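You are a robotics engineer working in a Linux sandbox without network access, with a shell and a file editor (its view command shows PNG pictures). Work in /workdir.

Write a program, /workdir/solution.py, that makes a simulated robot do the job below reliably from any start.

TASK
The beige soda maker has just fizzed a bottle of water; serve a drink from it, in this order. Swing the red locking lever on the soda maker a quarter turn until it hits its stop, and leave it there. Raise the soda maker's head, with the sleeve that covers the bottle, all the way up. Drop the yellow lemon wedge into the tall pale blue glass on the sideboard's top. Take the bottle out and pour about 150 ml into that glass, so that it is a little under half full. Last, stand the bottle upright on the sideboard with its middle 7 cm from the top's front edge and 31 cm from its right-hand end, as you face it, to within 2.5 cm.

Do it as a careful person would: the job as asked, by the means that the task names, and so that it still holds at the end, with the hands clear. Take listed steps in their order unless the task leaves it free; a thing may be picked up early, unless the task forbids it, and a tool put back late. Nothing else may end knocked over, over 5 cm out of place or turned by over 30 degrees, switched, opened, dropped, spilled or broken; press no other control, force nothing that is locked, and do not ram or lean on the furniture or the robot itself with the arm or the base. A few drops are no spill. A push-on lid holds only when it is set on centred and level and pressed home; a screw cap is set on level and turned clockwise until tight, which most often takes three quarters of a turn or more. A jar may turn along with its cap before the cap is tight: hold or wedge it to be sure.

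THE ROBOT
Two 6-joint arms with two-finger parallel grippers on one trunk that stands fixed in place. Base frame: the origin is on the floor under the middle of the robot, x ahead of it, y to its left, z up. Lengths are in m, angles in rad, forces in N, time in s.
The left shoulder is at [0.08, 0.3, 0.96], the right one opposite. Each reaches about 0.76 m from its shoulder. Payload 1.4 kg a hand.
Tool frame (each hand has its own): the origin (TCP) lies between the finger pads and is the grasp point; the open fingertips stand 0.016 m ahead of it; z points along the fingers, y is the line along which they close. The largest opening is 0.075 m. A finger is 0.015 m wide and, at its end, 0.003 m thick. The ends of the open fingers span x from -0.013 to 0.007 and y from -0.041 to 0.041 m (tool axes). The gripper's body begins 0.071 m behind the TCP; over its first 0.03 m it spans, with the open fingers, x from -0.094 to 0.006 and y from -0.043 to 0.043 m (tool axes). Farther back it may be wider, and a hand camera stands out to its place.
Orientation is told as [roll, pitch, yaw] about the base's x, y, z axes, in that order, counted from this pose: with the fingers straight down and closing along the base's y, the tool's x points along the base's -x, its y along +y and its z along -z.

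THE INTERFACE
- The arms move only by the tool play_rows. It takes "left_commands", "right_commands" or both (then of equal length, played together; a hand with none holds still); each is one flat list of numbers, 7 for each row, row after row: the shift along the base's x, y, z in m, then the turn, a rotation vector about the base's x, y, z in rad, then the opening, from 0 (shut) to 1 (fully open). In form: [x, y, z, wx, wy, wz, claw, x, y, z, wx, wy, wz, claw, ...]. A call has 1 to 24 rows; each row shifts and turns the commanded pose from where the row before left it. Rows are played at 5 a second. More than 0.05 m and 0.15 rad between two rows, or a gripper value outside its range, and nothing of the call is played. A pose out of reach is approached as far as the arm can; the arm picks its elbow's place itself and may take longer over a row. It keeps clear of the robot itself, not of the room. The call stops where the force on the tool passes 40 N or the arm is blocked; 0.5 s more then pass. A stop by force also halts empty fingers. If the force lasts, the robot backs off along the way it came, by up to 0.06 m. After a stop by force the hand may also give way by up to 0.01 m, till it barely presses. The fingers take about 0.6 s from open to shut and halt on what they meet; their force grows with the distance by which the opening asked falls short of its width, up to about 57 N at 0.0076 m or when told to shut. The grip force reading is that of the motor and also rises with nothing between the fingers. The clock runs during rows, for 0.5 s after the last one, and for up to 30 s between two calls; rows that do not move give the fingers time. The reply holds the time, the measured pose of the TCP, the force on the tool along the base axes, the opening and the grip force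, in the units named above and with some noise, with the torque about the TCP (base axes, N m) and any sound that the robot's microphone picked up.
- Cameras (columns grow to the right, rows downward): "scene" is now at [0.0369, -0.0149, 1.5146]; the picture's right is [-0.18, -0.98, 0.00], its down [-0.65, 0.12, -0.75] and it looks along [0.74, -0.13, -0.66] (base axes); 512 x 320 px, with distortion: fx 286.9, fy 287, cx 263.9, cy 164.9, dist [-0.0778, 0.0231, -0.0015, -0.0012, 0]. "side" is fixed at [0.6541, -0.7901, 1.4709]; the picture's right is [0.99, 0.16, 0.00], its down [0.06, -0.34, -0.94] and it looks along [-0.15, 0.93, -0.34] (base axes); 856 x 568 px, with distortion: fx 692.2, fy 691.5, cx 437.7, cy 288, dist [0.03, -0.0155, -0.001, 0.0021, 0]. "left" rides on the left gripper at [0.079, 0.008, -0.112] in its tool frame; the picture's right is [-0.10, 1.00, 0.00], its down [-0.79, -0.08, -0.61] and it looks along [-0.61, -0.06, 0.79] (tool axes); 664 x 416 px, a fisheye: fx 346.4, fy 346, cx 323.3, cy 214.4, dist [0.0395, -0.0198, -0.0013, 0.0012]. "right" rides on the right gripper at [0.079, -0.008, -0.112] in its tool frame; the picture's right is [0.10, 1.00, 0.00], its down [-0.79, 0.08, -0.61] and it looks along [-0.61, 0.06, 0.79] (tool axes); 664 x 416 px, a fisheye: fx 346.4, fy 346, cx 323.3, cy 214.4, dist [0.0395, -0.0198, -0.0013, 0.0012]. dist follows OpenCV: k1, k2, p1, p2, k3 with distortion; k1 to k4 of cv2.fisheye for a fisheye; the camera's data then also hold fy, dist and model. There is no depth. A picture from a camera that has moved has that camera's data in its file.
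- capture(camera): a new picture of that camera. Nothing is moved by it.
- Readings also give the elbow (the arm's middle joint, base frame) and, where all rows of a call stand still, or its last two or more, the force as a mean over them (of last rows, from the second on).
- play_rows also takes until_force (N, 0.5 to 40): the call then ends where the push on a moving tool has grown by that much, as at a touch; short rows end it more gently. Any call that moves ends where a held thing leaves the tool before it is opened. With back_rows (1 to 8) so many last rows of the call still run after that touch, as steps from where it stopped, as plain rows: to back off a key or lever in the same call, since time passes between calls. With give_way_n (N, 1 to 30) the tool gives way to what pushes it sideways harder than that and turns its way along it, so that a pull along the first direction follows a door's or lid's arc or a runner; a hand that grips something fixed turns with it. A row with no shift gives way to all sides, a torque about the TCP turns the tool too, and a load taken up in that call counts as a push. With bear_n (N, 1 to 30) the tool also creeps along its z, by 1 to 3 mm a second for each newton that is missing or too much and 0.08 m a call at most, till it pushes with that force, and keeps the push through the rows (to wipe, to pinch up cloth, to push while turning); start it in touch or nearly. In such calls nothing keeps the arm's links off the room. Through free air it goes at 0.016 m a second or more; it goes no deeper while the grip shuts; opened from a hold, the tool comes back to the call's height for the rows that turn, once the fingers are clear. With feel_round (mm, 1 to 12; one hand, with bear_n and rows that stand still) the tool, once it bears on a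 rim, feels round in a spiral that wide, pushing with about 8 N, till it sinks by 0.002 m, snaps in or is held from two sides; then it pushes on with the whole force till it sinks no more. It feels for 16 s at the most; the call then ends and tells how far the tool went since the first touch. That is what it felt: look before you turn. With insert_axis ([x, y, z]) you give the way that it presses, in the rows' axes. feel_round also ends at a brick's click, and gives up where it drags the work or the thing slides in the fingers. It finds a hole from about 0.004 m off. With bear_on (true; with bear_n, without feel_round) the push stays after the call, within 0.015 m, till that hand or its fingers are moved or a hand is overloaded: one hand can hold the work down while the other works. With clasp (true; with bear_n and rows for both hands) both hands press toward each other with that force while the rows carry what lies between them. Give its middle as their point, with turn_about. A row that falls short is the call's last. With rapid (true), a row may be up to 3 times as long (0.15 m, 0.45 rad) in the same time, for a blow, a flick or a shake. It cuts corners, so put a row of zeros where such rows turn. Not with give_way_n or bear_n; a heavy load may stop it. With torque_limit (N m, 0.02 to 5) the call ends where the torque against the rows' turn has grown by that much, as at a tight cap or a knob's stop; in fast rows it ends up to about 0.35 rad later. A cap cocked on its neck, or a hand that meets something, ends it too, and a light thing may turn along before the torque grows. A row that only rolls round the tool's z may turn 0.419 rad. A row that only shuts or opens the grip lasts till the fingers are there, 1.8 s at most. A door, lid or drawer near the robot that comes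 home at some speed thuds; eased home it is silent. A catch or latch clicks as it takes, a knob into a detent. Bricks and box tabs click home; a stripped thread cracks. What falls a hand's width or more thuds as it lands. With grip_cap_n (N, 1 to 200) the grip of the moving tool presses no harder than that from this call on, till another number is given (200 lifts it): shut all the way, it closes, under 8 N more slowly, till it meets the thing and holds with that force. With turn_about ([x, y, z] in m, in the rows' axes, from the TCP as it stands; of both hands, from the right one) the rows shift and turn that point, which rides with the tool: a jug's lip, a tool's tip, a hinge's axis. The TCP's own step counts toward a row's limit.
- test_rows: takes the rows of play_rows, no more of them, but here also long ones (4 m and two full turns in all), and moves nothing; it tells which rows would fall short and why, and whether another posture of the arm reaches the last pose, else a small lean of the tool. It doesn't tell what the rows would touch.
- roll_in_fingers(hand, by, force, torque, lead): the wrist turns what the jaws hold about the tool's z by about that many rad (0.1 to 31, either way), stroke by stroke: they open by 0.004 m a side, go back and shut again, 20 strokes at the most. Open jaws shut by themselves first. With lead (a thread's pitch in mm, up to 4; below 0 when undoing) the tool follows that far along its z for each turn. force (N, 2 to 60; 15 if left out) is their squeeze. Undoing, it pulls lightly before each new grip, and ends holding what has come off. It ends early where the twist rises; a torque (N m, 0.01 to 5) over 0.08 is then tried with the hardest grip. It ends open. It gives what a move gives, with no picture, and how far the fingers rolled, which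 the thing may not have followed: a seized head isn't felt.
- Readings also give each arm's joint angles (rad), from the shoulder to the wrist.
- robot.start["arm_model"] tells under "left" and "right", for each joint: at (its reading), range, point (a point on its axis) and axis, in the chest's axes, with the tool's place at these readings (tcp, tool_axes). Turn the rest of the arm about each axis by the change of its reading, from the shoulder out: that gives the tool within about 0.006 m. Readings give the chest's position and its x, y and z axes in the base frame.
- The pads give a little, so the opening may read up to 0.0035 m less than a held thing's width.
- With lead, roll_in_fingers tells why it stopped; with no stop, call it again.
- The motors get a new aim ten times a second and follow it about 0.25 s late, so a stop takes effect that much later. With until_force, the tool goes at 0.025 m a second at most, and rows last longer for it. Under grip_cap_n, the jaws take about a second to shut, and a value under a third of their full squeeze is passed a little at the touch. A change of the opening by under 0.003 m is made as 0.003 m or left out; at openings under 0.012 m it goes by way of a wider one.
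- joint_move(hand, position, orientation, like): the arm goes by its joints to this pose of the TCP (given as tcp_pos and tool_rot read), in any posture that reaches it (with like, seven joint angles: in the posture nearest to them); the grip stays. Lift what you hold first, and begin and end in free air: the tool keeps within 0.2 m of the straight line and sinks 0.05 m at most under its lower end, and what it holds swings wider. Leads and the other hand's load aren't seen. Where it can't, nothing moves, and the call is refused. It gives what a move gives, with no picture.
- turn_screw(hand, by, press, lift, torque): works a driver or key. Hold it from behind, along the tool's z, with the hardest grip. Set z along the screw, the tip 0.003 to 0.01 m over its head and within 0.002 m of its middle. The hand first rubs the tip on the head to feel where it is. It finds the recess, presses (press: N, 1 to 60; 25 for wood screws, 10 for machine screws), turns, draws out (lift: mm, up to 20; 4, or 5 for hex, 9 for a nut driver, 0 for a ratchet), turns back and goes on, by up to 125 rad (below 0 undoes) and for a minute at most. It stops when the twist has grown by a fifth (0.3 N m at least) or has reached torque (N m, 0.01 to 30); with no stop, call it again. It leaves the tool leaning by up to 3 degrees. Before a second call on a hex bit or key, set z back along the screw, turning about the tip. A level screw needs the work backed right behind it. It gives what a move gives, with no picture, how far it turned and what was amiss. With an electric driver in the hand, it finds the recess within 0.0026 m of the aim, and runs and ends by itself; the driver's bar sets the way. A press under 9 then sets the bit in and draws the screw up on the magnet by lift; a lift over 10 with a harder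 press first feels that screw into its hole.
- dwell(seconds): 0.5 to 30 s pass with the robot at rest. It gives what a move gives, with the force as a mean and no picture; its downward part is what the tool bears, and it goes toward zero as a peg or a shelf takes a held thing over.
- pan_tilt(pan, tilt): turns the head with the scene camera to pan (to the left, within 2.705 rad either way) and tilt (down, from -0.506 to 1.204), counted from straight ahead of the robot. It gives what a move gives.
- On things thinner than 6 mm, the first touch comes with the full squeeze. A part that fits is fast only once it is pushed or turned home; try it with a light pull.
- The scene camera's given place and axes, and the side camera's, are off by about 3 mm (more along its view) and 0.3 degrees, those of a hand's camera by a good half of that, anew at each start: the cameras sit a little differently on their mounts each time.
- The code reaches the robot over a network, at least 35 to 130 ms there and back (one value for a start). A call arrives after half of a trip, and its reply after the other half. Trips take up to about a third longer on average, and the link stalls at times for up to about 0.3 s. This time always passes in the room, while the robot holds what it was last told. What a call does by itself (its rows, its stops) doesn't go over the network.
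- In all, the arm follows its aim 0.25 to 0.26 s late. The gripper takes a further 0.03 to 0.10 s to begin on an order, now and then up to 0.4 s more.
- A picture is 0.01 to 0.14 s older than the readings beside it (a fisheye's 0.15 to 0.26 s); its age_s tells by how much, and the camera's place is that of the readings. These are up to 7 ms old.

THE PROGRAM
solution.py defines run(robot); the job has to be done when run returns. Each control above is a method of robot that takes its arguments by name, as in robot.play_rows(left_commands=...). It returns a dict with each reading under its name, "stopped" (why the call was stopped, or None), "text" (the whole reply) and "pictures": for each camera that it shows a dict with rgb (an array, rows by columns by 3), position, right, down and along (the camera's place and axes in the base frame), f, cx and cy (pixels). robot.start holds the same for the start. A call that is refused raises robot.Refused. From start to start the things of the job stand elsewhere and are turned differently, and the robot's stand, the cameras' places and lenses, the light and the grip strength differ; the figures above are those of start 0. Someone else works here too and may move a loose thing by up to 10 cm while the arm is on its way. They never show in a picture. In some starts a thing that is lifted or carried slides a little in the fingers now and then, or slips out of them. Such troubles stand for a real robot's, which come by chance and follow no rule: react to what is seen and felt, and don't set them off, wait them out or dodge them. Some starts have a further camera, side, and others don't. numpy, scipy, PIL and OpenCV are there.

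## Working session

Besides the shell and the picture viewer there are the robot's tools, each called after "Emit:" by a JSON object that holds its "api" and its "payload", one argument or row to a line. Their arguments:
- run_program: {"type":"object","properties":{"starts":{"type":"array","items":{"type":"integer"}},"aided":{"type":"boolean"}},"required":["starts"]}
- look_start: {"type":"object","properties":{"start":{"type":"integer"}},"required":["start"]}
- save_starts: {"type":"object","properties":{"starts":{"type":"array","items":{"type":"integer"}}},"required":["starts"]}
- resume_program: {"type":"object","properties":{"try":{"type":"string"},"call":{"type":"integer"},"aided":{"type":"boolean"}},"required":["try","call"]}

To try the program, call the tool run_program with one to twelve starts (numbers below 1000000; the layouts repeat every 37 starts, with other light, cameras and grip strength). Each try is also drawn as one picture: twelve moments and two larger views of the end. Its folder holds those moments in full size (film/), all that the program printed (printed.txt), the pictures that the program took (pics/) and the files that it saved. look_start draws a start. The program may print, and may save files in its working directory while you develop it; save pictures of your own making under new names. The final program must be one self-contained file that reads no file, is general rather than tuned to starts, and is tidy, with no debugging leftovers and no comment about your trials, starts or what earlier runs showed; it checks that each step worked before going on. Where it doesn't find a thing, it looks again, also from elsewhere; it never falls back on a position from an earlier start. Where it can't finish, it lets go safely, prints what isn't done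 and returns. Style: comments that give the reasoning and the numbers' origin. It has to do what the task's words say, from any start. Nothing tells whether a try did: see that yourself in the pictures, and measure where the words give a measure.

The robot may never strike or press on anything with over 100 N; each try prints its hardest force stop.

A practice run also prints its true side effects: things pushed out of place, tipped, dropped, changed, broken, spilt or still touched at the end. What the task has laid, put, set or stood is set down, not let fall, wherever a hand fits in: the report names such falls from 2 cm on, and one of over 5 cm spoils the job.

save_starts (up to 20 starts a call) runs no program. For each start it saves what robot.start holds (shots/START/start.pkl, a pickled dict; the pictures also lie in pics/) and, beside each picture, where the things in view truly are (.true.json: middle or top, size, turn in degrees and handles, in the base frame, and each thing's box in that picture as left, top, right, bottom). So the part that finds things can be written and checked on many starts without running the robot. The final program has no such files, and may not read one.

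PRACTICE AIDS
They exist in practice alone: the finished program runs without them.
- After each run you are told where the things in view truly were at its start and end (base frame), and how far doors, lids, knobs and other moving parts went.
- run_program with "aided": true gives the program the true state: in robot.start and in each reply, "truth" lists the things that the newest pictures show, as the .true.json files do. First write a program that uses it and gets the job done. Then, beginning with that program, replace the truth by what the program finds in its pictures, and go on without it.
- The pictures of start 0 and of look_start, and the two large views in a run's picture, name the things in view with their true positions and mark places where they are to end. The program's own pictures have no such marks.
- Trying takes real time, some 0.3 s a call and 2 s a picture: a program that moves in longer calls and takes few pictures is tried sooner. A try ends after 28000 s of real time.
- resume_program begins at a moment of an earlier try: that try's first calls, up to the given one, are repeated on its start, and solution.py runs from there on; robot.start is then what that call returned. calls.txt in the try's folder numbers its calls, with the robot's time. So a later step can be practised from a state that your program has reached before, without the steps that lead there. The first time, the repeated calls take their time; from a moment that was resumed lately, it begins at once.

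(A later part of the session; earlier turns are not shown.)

```bash
cd /workdir && cat src/20_vision.py src/25_things.py
```

```text
# ---------------------------------------------------------------- pictures

class View:
    """A picture with its camera. hidden marks pixels that show the robot itself."""

    def __init__(self, camera):
        self.rgb, self.f = camera["rgb"], camera["f"]
        self.eye = np.asarray(camera["position"], float)
        self.axes = np.array([camera["right"], camera["down"], camera["along"]], float)
        self.focal = np.array([self.f, camera.get("fy", self.f)])
        self.centre = np.array([camera["cx"], camera["cy"]])
        self.fisheye = camera.get("model") == "fisheye"
        self.k = np.r_[camera.get("dist", []), np.zeros(5)]
        self.height, self.width = self.rgb.shape[:2]
        self.hidden = np.zeros((self.height, self.width), np.uint8)
        # Logarithms make the light's strength and cast drop out of all differences.
        # The channels are brightness, red against blue, and green against the two.
        r, g, b = np.moveaxis(np.log(self.rgb.astype(np.float32) + 12), 2, 0)
        self.tones = cv2.GaussianBlur(np.dstack([(r + g + b) / 3, 2 * (r - b), 2 * g - r - b]), (0, 0), 0.7)
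        self._edges = None

    def _bend(self, a, b):
        k1, k2, p1, p2, k3 = self.k[:5]
        rr = a * a + b * b
        return (1 + rr * (k1 + rr * (k2 + rr * k3)), 2 * p1 * a * b + p2 * (rr + 2 * a * a),
                p1 * (rr + 2 * b * b) + 2 * p2 * a * b)

    def _swell(self, angle):
        return np.polyval([*self.k[3::-1], 1], angle * angle)

    def pixel(self, P):
        x, y, z = np.moveaxis((np.asarray(P) - self.eye) @ self.axes.T, -1, 0)
        if self.fisheye:
            r = np.hypot(x, y) + 1e-12
            angle = np.minimum(np.arctan2(r, z), 1.6)
            u, v = np.array([x, y]) / r * angle * self._swell(angle)
        else:
            z = np.maximum(z, 0.4 * np.hypot(x, y) + 1e-6)  # the lens model holds only near the picture
            scale, du, dv = self._bend(x / z, y / z)
            u, v = x / z * scale + du, y / z * scale + dv
        return np.stack([u, v], -1) * self.focal + self.centre

    def ray(self, pixels):
        u, v = np.moveaxis((np.asarray(pixels, float) - self.centre) / self.focal, -1, 0)
        if self.fisheye:
            angle = r = np.hypot(u, v) + 1e-12
            for _ in range(10):
                angle = r / self._swell(angle)
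            d = [u / r * np.sin(angle), v / r * np.sin(angle), np.cos(angle)]
        else:
            a, b = u, v
            for _ in range(20):
                scale, du, dv = self._bend(a, b)
                a, b = (u - du) / scale, (v - dv) / scale
            d = [a, b, np.ones_like(a)]
        return unit(np.stack(d, -1) @ self.axes)

    def on_level(self, pixels, z):
        d = self.ray(pixels)
        return self.eye + d * (z - self.eye[2]) / d[..., 2:]

    def correct(self, shift, twist):
        """Move the camera to where it was found to be."""
        self.eye, self.axes = self.eye + shift, self.axes @ twist.T

    def sample(self, pixels, image=None):
        q = np.asarray(pixels, np.float32)
        return cv2.remap(self.tones if image is None else image, q[..., 0], q[..., 1], cv2.INTER_LINEAR,
                         borderMode=cv2.BORDER_REPLICATE)

    def shows(self, pixels, margin=3):
        u, v = np.moveaxis(np.round(pixels).astype(int), -1, 0)
        inside = (u >= margin) & (u < self.width - margin) & (v >= margin) & (v < self.height - margin)
        return inside & (self.hidden[np.clip(v, 0, self.height - 1), np.clip(u, 0, self.width - 1)] == 0)

    def rim(self, solid):
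        """Indices of the corners on a convex solid's outline."""
        d = solid - self.eye
        w = unit(unit(d).mean(0))
        u = unit(np.cross(w, [0.01, 0.02, 1.0]))
        flat = np.stack([d @ u, d @ np.cross(w, u)], 1) / np.maximum(d @ w, 1e-3)[:, None]
        return ConvexHull(flat, qhull_options="QJ").vertices

    def cover(self, solid, grow=0):
        """Mask of the pixels that a convex solid covers."""
        corners = solid[self.rim(solid)]
        loop = np.linspace(corners, np.roll(corners, -1, 0), 8, endpoint=False, axis=1).reshape(-1, 3)
        mask = np.zeros_like(self.hidden)
        cv2.fillPoly(mask, [np.round(self.pixel(loop)).astype(np.int32)], 1)
        return cv2.dilate(mask, np.ones((2 * grow + 1,) * 2, np.uint8))

    def edges(self):
        """Twelve maps, one per direction, of how clear an edge across that direction is (0 to 1)."""
        if self._edges is None:
            soft = cv2.GaussianBlur(self.tones, (0, 0), 0.8)
            gx, gy = cv2.Sobel(soft, -1, 1, 0) / 8, cv2.Sobel(soft, -1, 0, 1) / 8
            size = [np.linalg.norm(gx * np.float32(np.cos(t)) + gy * np.float32(np.sin(t)), axis=2)
                    for t in np.arange(12) * np.pi / 12]
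            lead = [np.maximum(size[k] - 1.5 * size[k - 6], 0) * (self.hidden == 0) for k in range(12)]
            self._edges = np.array([cv2.GaussianBlur(e / (e + 0.03), (0, 0), 1.2) for e in lead])
        return self._edges

    def blobs(self, mask, least):
        """The pixels (u, v) of each patch of the mask, largest first."""
        count, labels, stats, _ = cv2.connectedComponentsWithStats((mask & (self.hidden == 0)).astype(np.uint8))
        order = sorted((k for k in range(1, count) if stats[k, 4] >= least), key=lambda k: -stats[k, 4])
        return [np.argwhere(labels == k)[:, ::-1] for k in order]


# ---------------------------------------------------------------- fitting shapes to a picture's edges
# A shape is a function from a few numbers (place, turn, ...) to named convex solids. Those whose
# name begins with "clear" hide nothing.

def rounded_box(a, b, z, corner=0.0, edge=0.0):
    """Corners of a box over the ranges a, b, z; corner rounds its upright edges, edge its level ones."""
    steps = [(edge - edge * np.cos(t), edge - edge * np.sin(t)) for t in (deg([0, 45, 90]) if edge else [0])]
    middles = [(a[1] - corner, b[1] - corner), (a[0] + corner, b[1] - corner),
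               (a[0] + corner, b[0] + corner), (a[1] - corner, b[0] + corner)]
    return np.array([[ma + (corner - inset) * np.cos(t), mb + (corner - inset) * np.sin(t), level]
                     for rise, inset in steps for level in (z[0] + rise, z[1] - rise)
                     for k, (ma, mb) in enumerate(middles)
                     for t in deg(90 * k + np.linspace(0, 90, 5 if corner else 1))])


def lathe(*profile):
    """Corners of a round solid from (radius, height) pairs."""
    t = np.arange(32) * np.pi / 16
    return np.concatenate([np.stack([r * np.cos(t), r * np.sin(t), z + 0 * t], 1) for r, z in profile])


def behind(solid, eye, P):
    """Which points the solid hides from the eye. It counts 1.5 mm smaller, so as not to hide its own skin."""
    planes = ConvexHull(solid).equations
    near, far = (Q @ planes[:, :3].T + planes[:, 3] + 0.0015 for Q in (eye, P))
    t = near / (near - far + 1e-12)
    enters, leaves = np.where((near > 0) & (far < 0), t, 0).max(1), np.where((near < 0) & (far > 0), t, 1).min(1)
    return (enters < leaves) & ~((near > 0) & (far > 0)).any(1)


class Outline:
    """Points along the visible outlines of solids, which can be followed as the solids move."""

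    def __init__(self, view, solids, spacing):
        self.view, rows, first = view, [], 0
        for k, solid in enumerate(solids.values()):
            i = view.rim(solid)
            j, d = np.roll(i, -1), solid - view.eye
            length = np.linalg.norm(unit(d[j]) - unit(d[i]), axis=1) * view.f
            ends = np.r_[0, np.cumsum(length)]
            s = np.arange(spacing / 2, ends[-1], spacing)
            e = np.searchsorted(ends, s) - 1
            t, far = (s - ends[e]) / length[e], np.linalg.norm(d, axis=1)
            t = t * far[i[e]] / (t * far[i[e]] + (1 - t) * far[j[e]])
            rows.append([i[e] + first, j[e] + first, t, np.full(len(t), k)])
            first += len(solid)
        self.i, self.j, self.t, part = (np.concatenate(column) for column in zip(*rows))
        P = self.points(solids)
        keep = view.shows(view.pixel(P)) & ((P - view.eye) @ view.axes[2] > 0.02)
        for k, (name, solid) in enumerate(solids.items()):
            if not name.startswith("clear"):
                others = keep & (part != k)
                keep[others] = ~behind(solid, view.eye, P[others])
        self.i, self.j, self.t = self.i[keep], self.j[keep], self.t[keep]
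        self.names = np.array(list(solids))[part[keep]]
        self.pixels = view.pixel(P[keep])
        self.tangents = unit(view.pixel(self.points(solids, 1e-3)) - self.pixels)
        self.normals = self.tangents @ [[0, 1], [-1, 0]]
        self.kinds = np.round(np.arctan2(self.normals[:, 1], self.normals[:, 0]) * 12 / np.pi).astype(int) % 12

    def points(self, solids, further=0.0):
        V = np.concatenate(list(solids.values()))
        return V[self.i] + (self.t[:, None] + further) * (V[self.j] - V[self.i])

    def slopes(self, shape, x, spread):
        """The points' pixels at x, and how far they move for one spread of each number."""
        at = [self.view.pixel(self.points(shape(x + 0.01 * dx))) for dx in np.vstack([0 * spread, np.diag(spread)])]
        return at[0], 100 * (np.stack(at[1:], 2) - at[0][..., None])

    def steps(self, reach):
        """Along each point's normal: the offsets of the picture's edges, and their clearness (0 to 1)."""
        s = np.arange(-reach - 1, reach + 1.01, 0.5)
        across = self.pixels[:, None] + s[:, None] * self.normals[:, None]
        tones = np.mean([self.view.sample(across + a * self.tangents[:, None]) for a in (-1.5, 0, 1.5)], 0)
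        g = np.linalg.norm(tones[:, 2:] - tones[:, :-2], axis=2)
        a, b, c = g[:, :-2], g[:, 1:-1], g[:, 2:]
        offsets = s[2:-2] + 0.25 * np.clip((c - a) / np.maximum(2 * b - a - c, 1e-6), -1, 1)
        return offsets, np.where((b >= a) & (b > c), b * b / (b * b + 0.04 ** 2), 0)


class Fit:
    """The numbers x found, how well each outline point lies on an edge (0 to 1), and x's uncertainty."""

    def __init__(self, x, hits=np.zeros(0), names=np.zeros(0, str), error=None):
        self.x, self.hits, self.names, self.error = x, hits, names, error
        self.score = float(hits.mean()) if len(hits) else 0.0

    def part(self, name):
        hits = self.hits[np.char.startswith(self.names, name)]
        return float(hits.mean()) if len(hits) >= 4 else 0.0


def settle(view, shape, x, guess, spread, widths=(3.0, 1.8, 1.1), spacing=3.0):
    """Pull the outline onto the edges near it, in ever narrower bands (px); guess +- spread is the prior."""
    for width in widths:
        line = Outline(view, shape(x), spacing)
        if len(line.pixels) < 10:
            return Fit(x)
        A = np.einsum("ij,ijk->ik", line.normals, line.slopes(shape, x, spread)[1])
        offsets, clearness = line.steps(int(3 * width) + 2)
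        z = np.zeros(len(x))
        for _ in range(6):
            pull = clearness * np.exp(-0.5 * ((offsets - (A @ z)[:, None]) / width) ** 2)
            total = pull.sum(1)
            # Neighbouring points err alike, so four of them count as one.
            weight = total / (total + 0.25) / (4 * width ** 2)
            H = A.T @ (A * weight[:, None]) + np.eye(len(x))
            z = np.linalg.solve(H, A.T @ (weight * (pull * offsets).sum(1) / (total + 1e-9)) + (guess - x) / spread)
        x = x + z * spread
    return Fit(x, pull.max(1), line.names, np.sqrt(np.diag(np.linalg.inv(H))) * spread)


def seek(view, shape, guesses, spread, reach, tries=4):
    """Slide the outline of each guess over the picture by up to reach px, and settle it from the best places.

    The first guess is the likeliest, and the middle of the prior."""
    line = Outline(view, shape(guesses[0]), 7.0)
    if len(line.pixels) < 8:
        return Fit(guesses[0])
    pad = reach + 40
    maps = np.pad(view.edges(), ((0, 0), (pad, pad), (pad, pad)))
    places = []
    for x in guesses:
        q = view.pixel(line.points(shape(x)))
        cells = np.clip(np.round(q).astype(int), -39, [view.width + 38, view.height + 38]) + pad
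        match = sum(maps[k, v - reach:v + reach + 1:2, u - reach:u + reach + 1:2]
                    for k, (u, v) in zip(line.kinds, cells))
        for v, u in np.argwhere((match == maximum_filter(match, 5)) & (match > 0.8 * match.max())):
            places.append((match[v, u], x, q + [2 * u - reach, 2 * v - reach]))
    tried, fits = [], [Fit(guesses[0])]
    for _, x, q in sorted(places, key=lambda place: -place[0]):
        if len(tried) < tries and all(np.abs(q - other).mean() > 2.5 for other in tried):
            tried.append(q)
            for _ in range(2):
                pixels, A = line.slopes(shape, x, spread)
                A, miss = A.reshape(-1, len(x)) / 6, (q - pixels).ravel() / 6
                x = x + spread * np.linalg.solve(A.T @ A + np.eye(len(x)), A.T @ miss + (guesses[0] - x) / spread)
            fits.append(settle(view, shape, x, guesses[0], spread))
    return max(fits, key=lambda fit: fit.score)


def as_seen(solids, eye, x):
    """The solids as they appear if the camera is off by the shift x[:3] and the turn x[3:6]."""
    R = turn(x[3:6])
    return {name: eye + (solid - eye - x[:3]) @ R for name, solid in solids.items()}




def camera_error(view, solids, shift, twist):
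    """Fit how far the camera is off, which may be by about that shift and turn.

    Sliding the outline stands in for two of the turns. The third turn and the shifts are tried in ever finer steps."""
    spread, best = np.repeat([shift, twist], 3), Fit(np.zeros(6))
    steps = np.array([np.r_[shift * np.array(s[:3]), twist * s[3] * view.axes[2]]
                      for s in itertools.product((0, -1, 1), repeat=4)])
    for share in (1.3, 0.45):
        reach = int(2 * share * view.f * twist) + 8
        fit = seek(view, lambda x: as_seen(solids, view.eye, x), best.x + share * steps, spread, reach)
        best = max(best, fit, key=lambda fit: fit.score)
    return best
# ---------------------------------------------------------------- the things
# Their sizes were measured in calibrated pictures. Where they stand is always seen anew.

TOP = 0.86  # height of the sideboard's top
# The maker's frame: origin under the nozzle, a toward its back, b to its left, z from the floor.
PIVOT = np.array([0.050, -0.058, 1.185])  # the lever's shaft, at half height of its red flag
HEAD_TRAVEL = 0.135
TAB_UNDERSIDE = 1.1227
BASE_TOP = 0.874
MAKER_BODY = {
    "base": rounded_box((-0.0705, 0.160), (-0.065, 0.065), (TOP, BASE_TOP), 0.04, 0.003),
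    "column": rounded_box((0.0594, 0.1557), (-0.0502, 0.0502), (BASE_TOP, 1.30), 0.0285, 0.0065),
    "rail": rounded_box((0.0577, 0.0604), (-0.0113, 0.0113), (1.09, 1.2895))}
MAKER_HEAD = {
    "head": rounded_box((-0.0493, 0.0562), (-0.04, 0.04), (1.1124, 1.1553), 0.025, 0.0095),
    "tab": rounded_box((-0.0746, -0.0483), (-0.025, 0.025), (TAB_UNDERSIDE, 1.1326), 0.002, 0.002),
    "collar": lathe((0.0233, 1.1042), (0.0233, 1.1134))}
FLAG = rounded_box((-0.0038, 0.0038), (-0.0305, 0.018), (-0.012, 0.012), 0.002, 0.002)
LATCH_TOP, HEAD_UNDERSIDE = 1.168, 1.1124
# The bottle, from its foot up: body, cone and neck.
BOTTLE_R, NECK_R, SHOULDER_H, NECK_H, BOTTLE_H = 0.04, 0.0165, 0.1575, 0.213, 0.23
BOTTLE = {"clear bottle": lathe((BOTTLE_R, 0), (BOTTLE_R, SHOULDER_H), (NECK_R, NECK_H))}
NECK = {"clear neck": lathe((NECK_R, NECK_H), (NECK_R, BOTTLE_H))}
GLASS_R, RIM, GLASS_FLOOR = 0.036, TOP + 0.13, TOP + 0.008
GLASS = {"clear glass": lathe((0.0317, TOP), (GLASS_R, RIM)),
         "clear glass, outer rim": lathe((GLASS_R, RIM - 3e-4), (GLASS_R, RIM)),
         "clear glass, inner rim": lathe((0.0337, RIM - 3e-4), (0.0337, RIM))}
LEMON = rounded_box((-0.021, 0.021), (-0.006, 0.006), (TOP, TOP + 0.014), 0.0055)
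LEMON_Z = TOP + 0.007
SLAB, TOP_DEPTH = 0.02, 0.5  # the thickness of the sideboard's top, and from its front edge to the wall


def moved(solids, place):
    return {name: place + solid for name, solid in solids.items()}


def glass_inside(z):
    """The glass's inner radius at that height."""
    return np.interp(z, [GLASS_FLOOR, RIM], [0.0287, 0.0335])


def glass_holds(z):
    """The ml in the glass with the water at that height: a cone's frustum, less 5 ml for the wedge."""
    r0, r = glass_inside(GLASS_FLOOR), glass_inside(z)
    return 1e6 * np.pi / 3 * (z - GLASS_FLOOR) * (r0 * r0 + r0 * r + r * r) - 5


def tilt_that_leaves(ml):
    """The bottle's tilt at which so much lies under its lip, summed over slices of its inside."""
    z, x = np.arange(0.004, BOTTLE_H, 0.001)[:, None], np.arange(-BOTTLE_R, BOTTLE_R, 0.0005)
    lip = NECK_R - 0.0025
    r = np.interp(z, [SHOULDER_H, NECK_H], [BOTTLE_R - 0.001, lip])
    cells = np.sqrt(np.maximum(r * r - x * x, 0))  # twice this in m, by 1 by 0.5 mm, is this in ml
    tilts = deg(np.arange(100, 39, -1.0))
    return np.interp(ml, [cells[(z - BOTTLE_H) * np.cos(t) < (x - lip) * np.sin(t)].sum() for t in tilts], tilts)


class Frame:
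    """Where a thing stands and which way it faces."""

    def __init__(self, x, y, yaw=0.0):
        self.origin, self.yaw = np.array([x, y, 0.0]), yaw

    def place(self, local):
        return self.origin + np.asarray(local) @ about(2, self.yaw).T

    def local(self, point):
        return (np.asarray(point) - self.origin) @ about(2, self.yaw)


class Maker(Frame):
    def __init__(self, x, y, yaw, lever=0.0, lift=0.0):
        super().__init__(x, y, yaw)
        self.lever, self.lift = lever, lift

    def solids(self, bottle=True):
        parts = {**MAKER_BODY, **moved(MAKER_HEAD, self.lift * UP), "flag": PIVOT + FLAG @ about(2, self.lever).T,
                 **(moved(BOTTLE, BASE_TOP * UP) if bottle else {})}
        return {name: self.place(solid) for name, solid in parts.items()}

    def changed(self, **numbers):
        x, y, _ = self.origin
        return Maker(**{"x": x, "y": y, "yaw": self.yaw, "lever": self.lever, "lift": self.lift, **numbers})

    def body_blocks(self):
        return [block(self.place([0.045, 0, 0]), self.yaw, 0.115, 0.065, TOP, BASE_TOP, 0.04),
                block(self.place([0.107, 0, 0]), self.yaw, 0.05, 0.05, TOP, 1.30, 0.028),
                block(self.place([0.075, -0.055, 0]), self.yaw, 0.032, 0.014, 1.14, 1.153)]  # the lever's bracket

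    def head_blocks(self):
        """Head, collar, fizz button, nozzle and, last, the tab."""
        z = self.lift
        return [block(self.place([0.003, 0, 0]), self.yaw, 0.053, 0.04, 1.119 + z, 1.148 + z, 0.025),
                block(self.place([0.003, 0, 0]), self.yaw, 0.048, 0.035, HEAD_UNDERSIDE + z, 1.156 + z, 0.02),
                post(self.origin, 0.0233, 1.104 + z, 1.12 + z),
                post(self.place([0.005, 0, 0]), 0.022, 1.15 + z, 1.164 + z),
                post(self.origin, 0.003, 0.976 + z, 1.11 + z),
                block(self.place([-0.06, 0, 0]), self.yaw, 0.015, 0.025, TAB_UNDERSIDE + z, 1.133 + z)]

    def lever_blocks(self):
        """The red flag and the steel latch under it."""
        yaw = self.yaw + self.lever
        pivot, left = self.place(PIVOT), heading(yaw + np.pi / 2)
        return [block(pivot - 0.006 * left, yaw, 0.004, 0.0245, 1.173, 1.197),
                block(pivot + 0.017 * left, yaw, 0.005, 0.023, 1.156, LATCH_TOP)]


def bottle_blocks(foot):
    z = foot[2]
    return [post(foot, BOTTLE_R, z, z + 0.172), post(foot, 0.034, z, z + 0.192), post(foot, 0.026, z, z + NECK_H),
            post(foot, NECK_R, z, z + BOTTLE_H)]
```

```bash
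cd /workdir && cat src/40_finding.py src/50_workplace.py
```

```text
# ---------------------------------------------------------------- finding things

HEAD_CAMERA_ERROR = np.repeat([0.003, deg(0.3)], 3)  # as the robot's description gives it
# Outlines that fit score 0.6 to 0.85; laid over something else they score under 0.55.
GOOD_FIT = 0.56


def edge_match(view, solids, parts=None):
    """How well the outline of the solids, or of some of them, lies on the picture's edges as it stands (0 to 1)."""
    line = Outline(view, solids, 3.0)
    u, v = np.round(line.pixels).astype(int).T
    match = view.edges()[line.kinds, v, u][np.isin(line.names, list(parts or solids))]
    return float(match.sum() / (len(match) + 8))


def is_red(view):
    """The flag's pixels. Wood has as much green as lies midway between its red and blue; the flag has far less."""
    return (view.tones[..., 2] < -0.4) & (view.tones[..., 1] > 1.2)


def is_yellow(view):
    """The lemon's pixels: they have far more green than wood has, and less blue."""
    return (view.tones[..., 2] > 0.38) & (view.tones[..., 1] > 1.5)


def find_maker(view):
    """The maker and the camera's error, or None. The red flag tells about where it is, the outline the rest."""
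    guesses = []
    for blob in view.blobs(is_red(view), 10)[:5]:
        flag = view.on_level(blob.mean(0), PIVOT[2])
        if np.hypot(*flag[:2]) < 1.2 and view.ray(blob.mean(0))[2] < 0:
            for yaw in np.arctan2(flag[1], flag[0]) + deg(np.arange(-80, 81, 8)):
                x = np.r_[(flag - about(2, yaw) @ (PIVOT + FLAG.mean(0)))[:2], yaw]
                guesses.append((edge_match(view, Maker(*x).solids()), np.r_[x, np.zeros(6)]))
    fits = [settle(view, lambda x: as_seen(Maker(*x[:3]).solids(), view.eye, x[3:]), guess, guess,
                   np.r_[0.02, 0.02, 0.15, HEAD_CAMERA_ERROR])
            for _, guess in sorted(guesses, key=lambda guess: -guess[0])[:3]]
    best = max(fits, key=lambda fit: fit.score, default=Fit(None))
    return (Maker(*best.x[:3]), best.x[3:]) if best.score > GOOD_FIT else None


def find_top(view, maker):
    """The top's front right corner, facing as the top does, or None. It lies where the wood's colour ends."""
    def tones_at(frame, a, b, z):
        pixels = view.pixel(frame.place(np.stack(np.broadcast_arrays(a[:, None], b, z), -1)))
        return view.sample(pixels)[..., 1], view.shows(pixels)

    def first_end(tones, seen):
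        """Along the first axis: the index at which the wood ends in most columns, and the share of these."""
        wood, both = np.abs(tones - colour) < 0.55, seen[:-4] & seen[4:]
        on_top = np.logical_and.accumulate((wood & seen).sum(1) >= 0.15 * seen.sum(1))  # the floor is of wood, too
        ends = on_top[:-4] * (wood[:-4] & ~wood[4:] & both).sum(1) / (both.sum(1) + 15)
        near = np.nonzero((ends > 0.6 * ends.max()) & (np.abs(np.arange(len(ends)) - ends.argmax()) < 4))[0]
        return np.average(near, weights=ends[near]) + 2 if len(near) else 0, ends.max()

    tones, seen = tones_at(maker, np.arange(-0.17, -0.08, 0.01), np.arange(-0.15, 0.35, 0.01), TOP)
    if not seen.any():
        return None
    colour, step, fronts = np.median(tones[seen]), 0.003, []
    # The slab's front face is of the same wood, so that the colour ends at its lower edge.
    for turned in deg(np.arange(-30, 30.1, 1.0)):
        frame = Frame(*maker.origin[:2], maker.yaw + turned)
        k, share = first_end(*tones_at(frame, np.arange(-0.1, -0.5, -step), np.arange(-0.2, 0.6, 0.008), TOP - SLAB))
        fronts.append((share, turned, -0.1 - k * step))
    share, turned, front = np.transpose(fronts)
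    weights = np.maximum(share - 0.8 * share.max(), 1e-9)
    frame = Frame(*maker.origin[:2], maker.yaw + np.average(turned, weights=weights))
    front = np.average(front, weights=weights)
    tones, seen = tones_at(frame, front + np.arange(0.03, 0.47, 0.004), np.arange(-0.08, -0.8, -step), TOP)
    k, end_share = first_end(tones.T, seen.T)
    if min(share.max(), end_share) < 0.3:
        return None
    end = -0.08 - k * step
    end += max(end - frame.local(view.eye)[1], 0) * SLAB / (view.eye[2] - TOP)  # from beyond, the end's face shows too
    return Frame(*frame.place([front, end, 0])[:2], frame.yaw)


def find_glass(view, spots):
    """The glass's foot, sought at these spots, or None. It is bluer than whatever is seen on either side of it."""
    across = np.cross(UP, unit((spots - view.eye) * [1, 1, 0]))
    offsets = GLASS_R * np.array([-1.35, -0.55, 0, 0.55, 1.35])
    heights = TOP + np.arange(0.015, 0.13, 0.015)
    pixels = view.pixel(spots[:, None, None] + heights[:, None, None] * UP + offsets[:, None] * across[:, None, None])
    warmth = view.sample(pixels.reshape(len(spots), -1, 2))[..., 1].reshape(pixels.shape[:-1])
    step = np.clip(warmth[..., [0, 4]].min(-1) - warmth[..., 1:4].max(-1), -0.2, 0.3)
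    bluer = (step * view.shows(pixels).all(-1)).mean(1)
    fits = [Fit(None)]
    while bluer.max() > 0.05 and len(fits) < 4:
        guess = spots[bluer.argmax(), :2]
        bluer[np.linalg.norm(spots[:, :2] - guess, axis=1) < 0.04] = 0
        fits.append(settle(view, lambda x: moved(GLASS, np.r_[x, 0]), guess, guess, np.full(2, 0.02), spacing=2.0))
    best = max(fits, key=lambda fit: fit.score)
    return np.r_[best.x, 0] if best.score > GOOD_FIT else None


def floor_colours(view, glass):
    """How warm the colour is at spots on the glass's floor. A wedge makes some of them warmer by 0.15 to 0.5."""
    steps = np.arange(-0.022, 0.023, 0.002)
    spots = [[x, y, GLASS_FLOOR + 0.002] for x in steps for y in steps if np.hypot(x, y) < 0.022]
    return view.sample(view.pixel(glass + spots)[None])[0, :, 1]


def find_lemon(view, may_lie_at):
    """The wedge as it lies on the top, or None: a yellow patch of its size, turned as the patch is drawn out."""
    def patch_of(frame):
        solid = frame.place(LEMON)
        m = cv2.moments(view.pixel(solid[view.rim(solid)]).astype(np.float32))
        return m["m00"], np.array([[m["m10"], m["m01"]], [m["mu20"] - m["mu02"], 2 * m["mu11"]]]) / m["m00"]

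    for blob in view.blobs(is_yellow(view), 12):
        middle, spread = blob.mean(0), np.cov(blob.T)
        spot = view.on_level(middle, LEMON_Z)
        if view.ray(middle)[2] > -0.05 or not may_lie_at(spot):
            continue
        drawn_out = [spread[0, 0] - spread[1, 1], 2 * spread[0, 1]]
        frame = min((Frame(*spot[:2], yaw) for yaw in deg(np.arange(0, 180, 4))),
                    key=lambda frame: np.linalg.norm(patch_of(frame)[1][1] - drawn_out))
        area, (centre, _) = patch_of(frame)
        if 0.45 < len(blob) / area < 2.2:
            return Frame(*(2 * spot - view.on_level(centre, LEMON_Z))[:2], frame.yaw)
    return None


# The maker's moving parts: their solids, and the values that they may take.
MOVING = {"lever": (["flag"], deg(np.arange(0, 91, 3))), "lift": (list(MAKER_HEAD), np.arange(0, 0.136, 0.003))}


def fit_moving(view, maker, name, shift, twist):
    """Fit the camera's error and, as a seventh number, the maker's lever or lift. It may not be as expected."""
    parts, values = MOVING[name]
    spread, fits = np.r_[np.repeat([shift, twist], 3) / 2, 3 * values[1]], []

    def shape(x):
        return as_seen(maker.changed(**{name: x[6]}).solids(), view.eye, x)

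    for left_out in ([], parts):
        error = camera_error(view, {k: v for k, v in maker.solids().items() if k not in left_out}, shift, twist).x
        match = np.array([edge_match(view, shape(np.r_[error, value]), parts) for value in values])
        peaks = sorted(np.nonzero(match == maximum_filter(match, 3))[0], key=lambda k: -match[k])[:3]
        fits += [settle(view, shape, guess, guess, spread) for guess in (np.r_[error, values[k]] for k in peaks)]
        best = max(fits, key=lambda fit: fit.score + fit.part(parts[0]))
        if best.score > GOOD_FIT and abs(best.x[6] - getattr(maker, name)) < 2 * values[1]:
            break
    return best


def find_again(view, solids, foot, within):
    """The foot of a round thing that stood about there, or None."""
    reach = int(within * view.f / np.linalg.norm(foot + 0.1 * UP - view.eye)) + 4
    steps = within / 2 * np.array(list(itertools.product((0, -1, 1), repeat=2)))
    fit = seek(view, lambda x: moved(solids, np.r_[x, foot[2]]), foot[:2] + steps, np.full(2, within), reach)
    is_there = fit.score > GOOD_FIT and np.linalg.norm(fit.x - foot[:2]) < 1.3 * within
    return np.r_[fit.x, foot[2]] if is_there else None


def unrolled(view, axis, radii, heights):
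    """The brightness on a round wall, by height and by angle from its point nearest the camera; those angles."""
    angles = deg(np.arange(-180, 180, 3))
    around = np.array([heading(azimuth(view.eye - axis) + angle) for angle in angles])
    pixels = view.pixel(axis * [1, 1, 0] + np.multiply.outer(radii + 0 * heights, around) + heights[:, None, None] * UP)
    return np.where(view.shows(pixels), view.sample(pixels)[..., 0], np.nan), np.abs(angles)


def bottle_holds(view, foot):
    """The ml in the standing bottle, or None. It looks some 9% brighter below the water's line than above it."""
    heights = foot[2] + np.arange(0.03, SHOULDER_H, 0.001)
    wall, angles = unrolled(view, foot, BOTTLE_R - 0.001, heights)
    step = np.nan_to_num(np.clip(wall[:-8] - wall[8:], -0.1, 0.1))[:, angles < deg(55)].mean(1)
    peak = (step > 0.7 * step.max()) & (np.abs(np.arange(len(step)) - step.argmax()) < 10)
    if step.max() < 0.06:
        return None
    return 1e6 * np.pi * (BOTTLE_R - 0.001) ** 2 * (heights[4:-4][peak].mean() - foot[2] - 0.002)


def water_in(view, glass):
    """The ml in the glass, or None. The water's edge is a dark line on both walls, with brighter water under it.

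    The wedge hides it below 0.035 m. Edges seen through the empty glass score under 0.02, water over 0.026."""
    heights = np.arange(TOP + 0.025, RIM - 0.02, 0.0005)
    wall, angles = unrolled(view, glass, glass_inside(heights), heights)
    wall = gaussian_filter(wall, (1.6, 1.5), mode=("nearest", "wrap"))
    under, at, over = wall[:-14], wall[7:-7], wall[14:]
    step = np.nan_to_num(np.clip(under - at, -0.04, 0.04))
    line = np.nan_to_num(np.clip(np.minimum(under, over) - at, -0.03, 0.03))
    far = line[:, angles > deg(115)].mean(1)  # seen through the water, the far line lies 1 to 3 mm lower
    score = (step + line)[:, angles < deg(55)].mean(1) + np.max([np.roll(far, k) for k in (2, 4, 6)], 0)
    score[heights[7:-7] < TOP + 0.035] = 0
    return glass_holds(heights[7:-7][score.argmax()]) if score.max() > 0.023 else None


# ---------------------------------------------------------------- the workplace

# How far a hand's camera may be off (m, rad): in a new posture, and a short move after a fix.
FAR_OFF, NEARLY_RIGHT = (0.012, 0.05), (0.005, 0.02)


class Workplace:
    """What is known of the things, and the two arms that work on them."""

    def __init__(self, robot):
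        self.robot, self.readings = robot, dict(robot.start)
        self.arms = [Arm(robot, self.readings, side) for side in SIDE]
        self.parked = set()
        self.head_error = np.zeros(6)
        self.maker = self.top = self.glass = None
        self.glass_floor = None      # its colours when the glass was last seen from the head
        self.bottle = None           # its foot, while it stands
        self.grip = None             # how it sits in the hand
        self.slides = 0              # how often it was seen to have slid there
        self.fill = None             # the ml in the bottle
        self.poured = 0.0            # the ml in the glass
        self.lemon_served = False
        self.lift_force = 13.5       # N: the maker's head slides from about 13 N on
        self.plan = self.pick = None  # the plan under way, and the one by which the wedge was picked up
        self.failed = []             # the plans that went wrong in this step

    def holder(self, name):
        return next((arm for arm in self.arms if arm.holds == name), None)

    def other(self, arm):
        return next(other for other in self.arms if other is not arm)

    def bottle_is_inside(self):
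        return self.bottle is not None and np.linalg.norm(self.bottle - self.maker.place(BASE_TOP * UP)) < 0.005

    def under(self, point):
        """The spot under the point, on the maker's base or else on the top."""
        spot = point * [1, 1, 0] + TOP * UP
        return spot + (BASE_TOP - TOP) * UP * (distance_to(self.maker.body_blocks()[:1], spot + 0.005 * UP) < 0)

    # ------------------------------------------------------------ looking from the head

    def picture(self, camera="scene"):
        view = View(self.robot.capture(camera=camera)["pictures"][camera])
        if camera == "scene":
            view.correct(self.head_error[:3], turn(self.head_error[3:]))
        for arm in self.arms:
            arm.hide_in(view)
        return view

    def look_for(self, name, finder):
        """What the finder makes of a picture; if need be with the arms away, the head turned, or from the side."""
        found = finder(self.picture())
        if found is None:
            self.park(*self.arms)
            found = finder(self.picture())
        pan, tilt = self.readings["head pan, tilt"]
        turns = 0
        for left, down in ((0.35, 0), (-0.35, 0), (0, 0.25), (0.8, 0), (-0.8, 0)):
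            if found is None:
                self.robot.pan_tilt(pan=pan + left, tilt=min(tilt + down, 1.2))
                found, turns = finder(self.picture()), turns + 1
        if turns and self.maker:
            self.robot.pan_tilt(pan=pan, tilt=tilt)
        if found is None and "side" in self.robot.start["pictures"]:
            found = finder(self.picture("side"))
        if found is None:
            raise Trouble(f"{name} isn't to be seen")
        return found

    def survey(self):
        self.maker, self.head_error = self.look_for("the soda maker", find_maker)
        self.bottle = self.maker.place(BASE_TOP * UP)
        self.top = self.look_for("the sideboard's corner", lambda view: find_top(view, self.maker))
        self.fill = self.look_for("the water in the bottle", lambda view: bottle_holds(view, self.bottle))
        self.locate_glass()

    def is_free(self, spots):
        """Which spots lie on the top, in front of or beside the maker, where a loose thing may be."""
        (a, b, _), (depth, along_top, _) = self.maker.local(spots).T, self.top.local(spots).T
        return (depth > 0) & (depth < TOP_DEPTH) & (along_top > 0) & (b < 0.5) & ((np.abs(b) > 0.07) | (a < -0.07))

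    def locate_glass(self):
        steps = np.arange(0.03, 1.0, 0.008)
        spots = self.top.place([[a, b, 0] for a in steps[steps < TOP_DEPTH] for b in steps])
        a, b, _ = self.maker.local(spots).T
        spots = spots[self.is_free(spots) & ((b < 0) | (a < -0.09))]  # the water filter on the left is blue, too

        def finder(view):
            foot = find_glass(view, spots)
            return None if foot is None else (foot, floor_colours(view, foot))

        last, self.glass = self.glass, None
        try:
            last, self.glass_floor = self.look_for("the glass", finder)
        finally:
            self.glass = last

    def locate_maker(self):
        """Pushes shuffle the maker by some millimetres, and the bottle in it."""
        inside = self.bottle_is_inside()

        def finder(view):
            steps = np.array(list(itertools.product((0, -0.015, 0.015), (0,), (0, -0.1, 0.1))))
            fit = seek(view, lambda x: self.maker.changed(x=x[0], y=x[1], yaw=x[2]).solids(inside),
                       np.r_[self.maker.origin[:2], self.maker.yaw] + steps, np.array([0.02, 0.02, 0.15]), 40)
            return fit.x if fit.score > GOOD_FIT and len(fit.hits) > 100 else None

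        x, y, yaw = self.look_for("the soda maker", finder)
        self.maker = self.maker.changed(x=x, y=y, yaw=yaw)
        if inside:
            self.bottle = self.maker.place(BASE_TOP * UP)

    def read_lever(self):
        """The head's camera reads it to within 8 degrees. That tells a lever gone astray, but not one at its stop."""
        fit = fit_moving(self.picture(), self.maker, "lever", *HEAD_CAMERA_ERROR[2:4])
        if min(fit.score, fit.part("flag")) > GOOD_FIT + 0.1 and abs(fit.x[6] - self.maker.lever) > deg(13):
            self.maker.lever = float(np.clip(fit.x[6], 0, deg(80)))

    def locate_bottle(self):
        """It is sought where it was let go, and then as far off as someone may have moved it."""
        def finder(view):
            for within, z in itertools.product((0.04, 0.11), {self.bottle[2]: 0, TOP: 0}):
                foot = find_again(view, BOTTLE, self.bottle * [1, 1, 0] + z * UP, within)
                if foot is not None and self.under(foot)[2] == z and self.top.local(foot)[:2].min() > 0:
                    if distance_to(self.blocks("bottle", "top", "base"), foot + 0.01 * UP) > BOTTLE_R / 2:
                        return foot
            return None

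        self.bottle = self.look_for("the bottle", finder)

    def look_round(self):
        """With the empty hands out of the way, see anew how the maker and the glass stand."""
        self.park(*(arm for arm in self.arms if not arm.holds))
        self.locate_maker()
        self.read_lever()
        self.locate_glass()

    # ------------------------------------------------------------ moving

    def blocks(self, *without):
        """What the arms keep clear of. Until the glass is found, it may stand anywhere ahead."""
        maker, top, parts = self.maker, self.top, {}
        if maker:
            base, *body = maker.body_blocks()
            parts.update(base=[base], body=body, head=maker.head_blocks(), lever=maker.lever_blocks())
            # Other appliances stand to the maker's left, as far forward as it does.
            parts["others"] = [block(maker.place([0.22, 1.165, 0]), maker.yaw, 0.25, 1.0, 0, 1.3)]
        if top:
            parts["top"] = [block(top.place([0.5, 1.0, 0]), top.yaw, 0.5, 1.0, 0, TOP)]
            parts["wall"] = [block(top.place([TOP_DEPTH + 0.5, 0, 0]), top.yaw, 0.5, 3.0, 0, 3.0)]
            far_left = top.local(maker.origin)[1] + 1.4
            parts["others"].append(block(top.place([0.6, far_left, 0]), top.yaw, 0.5, 1.0, 0, 1.3))
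        if self.bottle is not None:
            parts["bottle"] = bottle_blocks(self.bottle)
        parts["glass"] = [block([2.3, 0], 0, 2.0, 3.0, 0, RIM - 0.03) if self.glass is None
                          else post(self.glass, GLASS_R + 0.004, TOP, RIM)]
        return [row for name, rows in parts.items() if name not in without for row in rows]

    def choose(self, plans, room, **options):
        """The best plan, or None. One that is much like a plan that went wrong costs more."""
        for old, plan in itertools.product(self.failed, plans):
            if plan.arm is old.arm:
                plan.cost += 0.3 * np.exp(-np.linalg.norm(plan.poses[0][1] - old.poses[0][1]) / 0.3)
        return best_plan(plans, room, **options)

    def travel(self, arm, pose, gap=None):
        """Take one hand to a pose in free air. The other waits aside, so that the two never meet."""
        self.park(self.other(arm))
        self.go(arm, pose, gap)

    def go(self, arm, pose, gap=None):
        self.parked.discard(arm)
        way = find_way(arm, arm.meant(), pose, max(arm.gap(), gap or 0), self.blocks())
        if way is None:
            raise Trouble(f"the {arm.side} hand has no clear way")
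        if gap is not None:
            arm.opening = gap / FULL_GAP
        if arm.holds == "bottle":
            arm.carry(thinned(arm.meant(), way))
        else:
            arm.follow(way, 0.2, rest=1)

    def park(self, *arms):
        """Draw these arms in above the things, and swing them out of the head's view."""
        for arm in arms:
            if arm not in self.parked:
                p, R = arm.meant()
                if p[2] < RIM - 0.05 and arm.holds != "bottle":
                    arm.follow([(p + 0.06 * UP, R)], 0.2)
                ahead = bearing(arm.side, self.maker.origin) if self.maker else 0.0
                swing = np.clip(ahead + SIDE[arm.side] * deg(70), deg(-80), deg(80))
                height, pitch = (1.27, GRIP_PITCH) if arm.holds == "bottle" else (1.12, -0.3)
                self.go(arm, (mount(arm.side) * [1, 1, 0] + 0.36 * heading(swing) + height * UP, aim(swing, pitch)))
                self.parked.add(arm)

    def back_off(self):
        """After trouble, give up what has slipped out, and take each empty hand out the way it came."""
        for arm in self.arms:
            if arm.has_lost_it():
                if arm.holds == "bottle":
                    self.bottle = self.under(arm.pose()[0])
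                arm.let_go(0.04)
            if arm not in self.parked and arm.holds != "bottle":
                if not arm.holds and arm.opening == 0 and arm.gap() > 0.007:
                    arm.let_go(FULL_GAP)
                pose = arm.pose()
                tight = clearance(arm.side, [pose], arm.balls(arm.gap()), self.blocks())[0] < 0.03
                arm.follow([backed(pose, 0.08 * tight)], 0.06, push=0 * UP)

    # ------------------------------------------------------------ looking from the hands

    def fix(self, arm, off=NEARLY_RIGHT, solids=None):
        """Correct the arm by a picture of the maker, or of other solids. Returns whether they were made out."""
        view = arm.look()
        fit = camera_error(view, solids or self.maker.solids(self.bottle_is_inside()), *off)
        if fit.score < GOOD_FIT or len(fit.hits) < 60:
            return False
        arm.learn(view, fit.x)
        return True

    def fix_by_glass(self, arm, off=FAR_OFF):
        """Correct the arm by the glass. A correction that is too large for the arm means that the glass was moved."""
        known, before = (arm.error, arm.spans), arm.pose()[0]
        if not self.fix(arm, off, moved(GLASS, self.glass)) or np.linalg.norm(arm.pose()[0] - before) > 3 * off[0]:
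            arm.error, arm.spans = known
            raise Trouble("the glass isn't where it was seen")

    def measure(self, arm, name, expected, off=NEARLY_RIGHT):
        """Correct the arm, and read the maker's lever or lift. Returns the reading and its uncertainty.

        From close by, the head may hide the part. So a second look is taken from farther back."""
        parts, values = MOVING[name]
        for back in (0, 0.07):
            if back:
                arm.follow([backed(arm.meant(), back, 0.4)], 0.08, rest=1)
            view = arm.look()
            for off in {off: 0, FAR_OFF: 0}:
                fit = fit_moving(view, self.maker.changed(**{name: expected}), name, *off)
                if fit.score > GOOD_FIT and fit.part(parts[0]) > 0.35:
                    arm.learn(view, fit.x)
                    return float(np.clip(fit.x[6], 0, values[-1])), fit.error[6]
        raise Trouble(f"the maker's {name} can't be made out")

    def stand_off(self, plan):
        """Take the hand to where it points at the plan's first pose, and an error of 0.04 m does no harm."""
        poses = [plan.backed(by) for by in (0.06, 0.08, 0.1, 0.12, 0.15)]
        gaps = np.minimum(plan.gaps(self.blocks(), poses), 0.04)
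        self.plan = plan
        self.travel(plan.arm, poses[gaps.argmax()], plan.gap)

    def approach(self, plan):
        """Take the hand to the plan's first pose. The arm is corrected far off, and again 0.03 m short of it."""
        arm = plan.arm
        self.stand_off(plan)
        if not self.fix(arm, FAR_OFF):
            raise Trouble(f"the {arm.side} hand can't make out the maker")
        if arm.spare(plan.poses).min() < min(plan.spare / 2, 0.004):
            self.plan = None  # the plan wasn't at fault
            raise Trouble(f"the {arm.side} arm is shorter than it reads")
        arm.follow([plan.backed(0.03)], 0.07)
        arm.trim(0.003)
        self.fix(arm)
        arm.follow([plan.poses[0]], 0.04)
        arm.trim(0.0012)
```

```bash
cd /workdir && cat src/70_lemon.py
```

```text
# ---------------------------------------------------------------- the lemon wedge

WEDGE_LENGTH, WEDGE_WIDTH = 0.044, 0.014
PINCH = np.array([0.0, 0.0, 0.011])  # where the wedge's middle is held, in the tool frame
GENTLE = 5                           # N: soft food keeps a dent from 7 N on


def wedge_balls(way):
    """The held wedge, lying along that direction of the tool frame."""
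    return np.array([[*(PINCH + t * way), WEDGE_WIDTH / 2 + 0.001] for t in (-0.016, 0, 0.016)])


def pinching(spot, R, width):
    """The pose at which fingers that are this far apart touch the top on either side of the spot."""
    lowest = min((finger_points(width, sign) @ R[2]).min() for sign in (1, -1))
    return (spot - R @ PINCH) * [1, 1, 0] + (TOP - lowest) * UP, R


def pick_plans(arm, lemon):
    """The fingers close level, across the wedge or, less surely, on its ends."""
    plans, lengthwise = [], heading(lemon.yaw)
    for off, pitch, roll in itertools.product(deg(np.arange(-50, 51, 10)), deg([-85, -70, -55, -42, -30]),
                                              deg(np.arange(-90, 91, 15))):
        R = aim(bearing(arm.side, lemon.origin) + off, pitch, roll)
        slope, askew = np.arcsin(abs(R[2, 1])), np.arcsin(min(abs(level(R[:, 1]) @ lengthwise), 1))
        if slope < deg(22) and not deg(25) < askew < deg(80):
            by_ends = askew > 1
            width = WEDGE_LENGTH if by_ends else WEDGE_WIDTH
            cost = 4 * slope ** 2 + 0.1 * abs(off) + 0.15 * abs(pitch + deg(55)) + 0.05 * abs(roll)
            cost += 0.6 + 8 * (askew - np.pi / 2) ** 2 if by_ends else 2 * askew ** 2
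            p, _ = pinching(lemon.origin, R, width)
            plans.append(Plan(arm, min(width + 0.04, FULL_GAP), [(p, R), (p + 0.035 * UP, R)], cost, width=width,
                              way=np.array([0, 1.0, 0]) if by_ends else unit(lengthwise @ R * [1, 0, 1])))
    return plans


def room_to_pick(work, plan):
    (p, R), hover = plan.poses
    balls = plan.arm.balls(plan.gap)
    over_top = gaps_to(work.blocks("bottle", "base", "glass"), [(p, R)], balls[balls[:, 2] < -0.03])[0]
    return min(over_top - 0.004, plan.gaps(work.blocks("top"), [(p, R), hover, backed(hover, 0.06)]).min() - 0.004)


def plan_drop(work, arm, wedge):
    """The wedge hangs over the glass's middle, as upright as may be, with it and the fingers just above the rim."""
    plans = []
    for off, pitch in itertools.product(deg(np.arange(-30, 31, 10)), deg(np.arange(-70, -9, 10))):
        R = aim(bearing(arm.side, work.glass) + off, pitch)
        lowest = min((wedge[:, :3] @ R[2] - wedge[:, 3]).min(), (finger_points(0.04, 1) @ R[2]).min())
        p = work.glass - R @ PINCH * [1, 1, 0] + (RIM + 0.01 - lowest) * UP
        lying = np.linalg.norm((R @ (wedge[-1, :3] - wedge[0, :3]))[:2])
        plans.append(Plan(arm, 0.04, [(p, R)], 0.2 * abs(off) + 6 * lying + 0.3 * abs(pitch + deg(30))))
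    blocks = work.blocks()
    return work.choose(plans, lambda plan: plan.gaps(blocks, [plan.poses[0], backed(plan.poses[0], 0.05)]).min())


def plan_pick(work, lemon):
    """A hand that also reaches the glass comes first, since another has to pass the wedge on."""
    plans = []
    for arm in work.arms:
        drop = plan_drop(work, arm, wedge_balls(np.array([0.7, 0, 0.7])))
        for plan in pick_plans(arm, lemon):
            plan.cost += drop.cost if drop else 2.5
            plans.append(plan)
    return work.choose(plans, lambda plan: room_to_pick(work, plan), wanted=0.01)


def lemon_on_top(work, view):
    def may_lie_at(spot):
        # Seen through the glass, a wedge in it seems to lie behind it.
        return work.is_free(spot[None])[0] and not view.cover(work.glass + GLASS["clear glass"], 2)[
            tuple(np.clip(view.pixel(spot), 0, [view.width - 1, view.height - 1]).astype(int)[::-1])]

    return find_lemon(view, may_lie_at)


def touch_down(arm, pose):
    """Lower the fingertips until the top holds them back, which shows as a lag behind their goal."""
    for depth in (0.007, 0.012, 0.017, 0.023):
        arm.follow([(pose[0] - depth * UP, pose[1])], 0.05, rest=1)
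        lag = -arm.miss()[0][2]
        if lag > 0.004:
            return pose[0] - (depth - lag) * UP, pose[1]
    raise Trouble("the fingers don't meet the top")


def sight_lemon(arm, spot, leeway):
    """The wedge's place as this hand sees it. Looking at a slant, it tells its bearing better than its distance."""
    view = arm.look()
    seen = find_lemon(view, lambda there: np.linalg.norm((there - spot)[:2]) < 0.15)
    if seen:
        ahead, steep = level(spot - view.eye), -unit(spot + LEMON_Z * UP - view.eye)[2]
        shift = seen.origin - spot
        shift -= (1 - steep) * (shift @ ahead) * ahead
        if np.linalg.norm(shift) < leeway:
            return spot + shift
    raise Trouble("the lemon wedge isn't where it was seen")


def face_maker(work, arm, near, gap):
    """Pointing down, a hand's camera sees too little of the maker. So it looks at that first, from close by."""
    toward = work.maker.place([0.05, 0, 0]) - near
    plans = [Plan(arm, gap, [(near + up * UP - back * level(toward), aim(yaw, deg(-30)))],
                  wrap(yaw - azimuth(toward)) ** 2 + 2 * (up + back))
             for yaw in bearing(arm.side, near) + deg(np.arange(-50, 51, 10))
             for up in (0.04, 0.08, 0.13) for back in (0.03, 0.07, 0.12)]
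    blocks = work.blocks()
    plan = best_plan(plans, lambda plan: plan.gaps(blocks).min() - 0.03, 0.01)
    if plan:
        work.travel(arm, plan.poses[0], gap)
        work.fix(arm, FAR_OFF)


def pick_lemon(work):
    lemon = work.look_for("the lemon wedge", lambda view: lemon_on_top(work, view))
    plan = work.plan = work.pick = plan_pick(work, lemon)
    if not plan:
        raise Trouble("no hand gets at the lemon wedge")
    arm, (p, R) = plan.arm, plan.poses[0]
    start = backed((p + 0.06 * UP, R), 0.05)
    face_maker(work, arm, start[0], plan.gap)
    work.travel(arm, start, plan.gap)
    spot = sight_lemon(arm, lemon.origin, 0.03)
    arm.follow([(pinching(spot, R, plan.width)[0] + 0.03 * UP, R)], 0.08)
    arm.trim(0.002)
    p, _ = touch_down(arm, pinching(sight_lemon(arm, spot, 0.015), R, plan.width))
    # On a slope, the lower finger rises as it closes. The hand follows only while it leans on the top.
    sink = (plan.gap - plan.width) / 2 * abs(R[2, 1])
    if arm.meant()[0][2] > p[2] - sink - 0.004:
        arm.follow([(p - (sink + 0.005) * UP, R)], 0.05)
    arm.set_gap(0, grip_cap_n=GENTLE)
    arm.play([STILL] * 2)
    if abs(arm.gap() - plan.width) > 0.009 or arm.gap() < 0.007:
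        arm.let_go(plan.gap)
    else:
        arm.holds, arm.load = "wedge", wedge_balls(plan.way)
    arm.follow([(p + 0.07 * UP, R)], 0.08, rest=1)
    if not arm.holds or arm.has_lost_it():
        raise Trouble("the fingers missed the lemon wedge")


def plan_handover(work, arm):
    """A place to lay the wedge where the other hand gets it, pointing the way that hand comes."""
    pick, other, plans = work.pick, work.other(arm), []
    for a, b, turned in itertools.product((0.04, 0.08, 0.12), np.arange(0.1, 0.7, 0.04), deg(np.arange(-90, 91, 15))):
        spot, R = work.top.place([a, b, 0]), about(2, turned) @ pick.poses[0][1]
        toward = bearing(other.side, spot)
        spare = other.spare([pinching(spot, aim(toward, deg(-50)), WEDGE_WIDTH)])[0]
        cost = np.exp(-max(spare, 0) / 0.03) + np.sin(azimuth(R @ pick.way) - toward) ** 2 + 0.1 * abs(turned)
        p, _ = pinching(spot, R, pick.width)
        if spare > 0.01 and distance_to(work.blocks("top"), spot + LEMON_Z * UP) > 0.06:
            plans.append(Plan(arm, pick.gap, [(p, R), (p + 0.06 * UP, R)], cost))
    return work.choose(plans, lambda plan: room_to_pick(work, plan), wanted=0.01)


def lay_lemon_down(work, plan):
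    arm, (p, R) = plan.arm, plan.poses[0]
    work.plan = plan
    work.travel(arm, (p + 0.06 * UP, R))
    arm.follow([(p + 0.025 * UP, R)], 0.08)
    arm.trim(0.002)
    p, R = touch_down(arm, (p, R))
    arm.follow([(p, R)], 0.05)
    arm.let_go(plan.gap)
    arm.follow([(p + 0.07 * UP, R)], 0.08)
    work.park(arm)


def drop_lemon(work, plan):
    """Correct the hand by the glass from a little short of it, then open the fingers over it."""
    arm, (p, R) = plan.arm, plan.poses[0]
    work.plan, ahead = plan, level(R[:, 2])
    looks = [Plan(arm, 0.02, [(work.glass - back * ahead + (RIM + up) * UP, aim(azimuth(ahead), deg(pitch)))],
                  abs(up - 0.05) + abs(back - 0.09) + 0.005 * abs(pitch + 35))
             for back in (0.09, 0.12, 0.15) for up in (0.05, 0.07, 0.09) for pitch in (-45, -35, -25)]
    blocks = work.blocks()
    look = best_plan(looks, lambda look: look.gaps(blocks).min() - 0.025, 0.01)
    if not look:
        raise Trouble("the hand can't look at the glass")
    work.travel(arm, look.poses[0])
    work.fix_by_glass(arm)
    arm.follow([(p + 0.015 * UP - 0.04 * ahead, R)], 0.1, rest=1)
    work.fix_by_glass(arm, NEARLY_RIGHT)
    arm.follow([(p + 0.01 * UP, R)], 0.05)
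    arm.trim(0.003)
    arm.follow([(p, R)], 0.05, rest=1)
    if arm.has_lost_it():
        raise Trouble("the lemon wedge slipped out")
    arm.let_go(arm.gap() + 0.025)
    arm.follow([(p + 0.03 * UP - 0.08 * ahead, R)], 0.1)
    work.park(arm)


def serve_lemon(work):
    if not work.holder("wedge"):
        pick_lemon(work)
    arm = work.holder("wedge")
    plan = plan_drop(work, arm, arm.load)
    if not plan:
        plan = plan_handover(work, arm)
        if not plan:
            raise Trouble("the lemon wedge can't be brought to the glass")
        return lay_lemon_down(work, plan)
    drop_lemon(work, plan)
    empty = work.glass_floor
    work.locate_glass()
    if np.subtract(*np.percentile(work.glass_floor - empty, [85, 15])) < 0.1:
        try:
            work.look_for("the lemon wedge", lambda view: lemon_on_top(work, view))
        except Trouble:
            print("The lemon wedge was let go over the glass, but is to be seen neither in it nor beside it.")
        else:
            raise Trouble("the lemon wedge fell beside the glass")
    work.lemon_served = True
```

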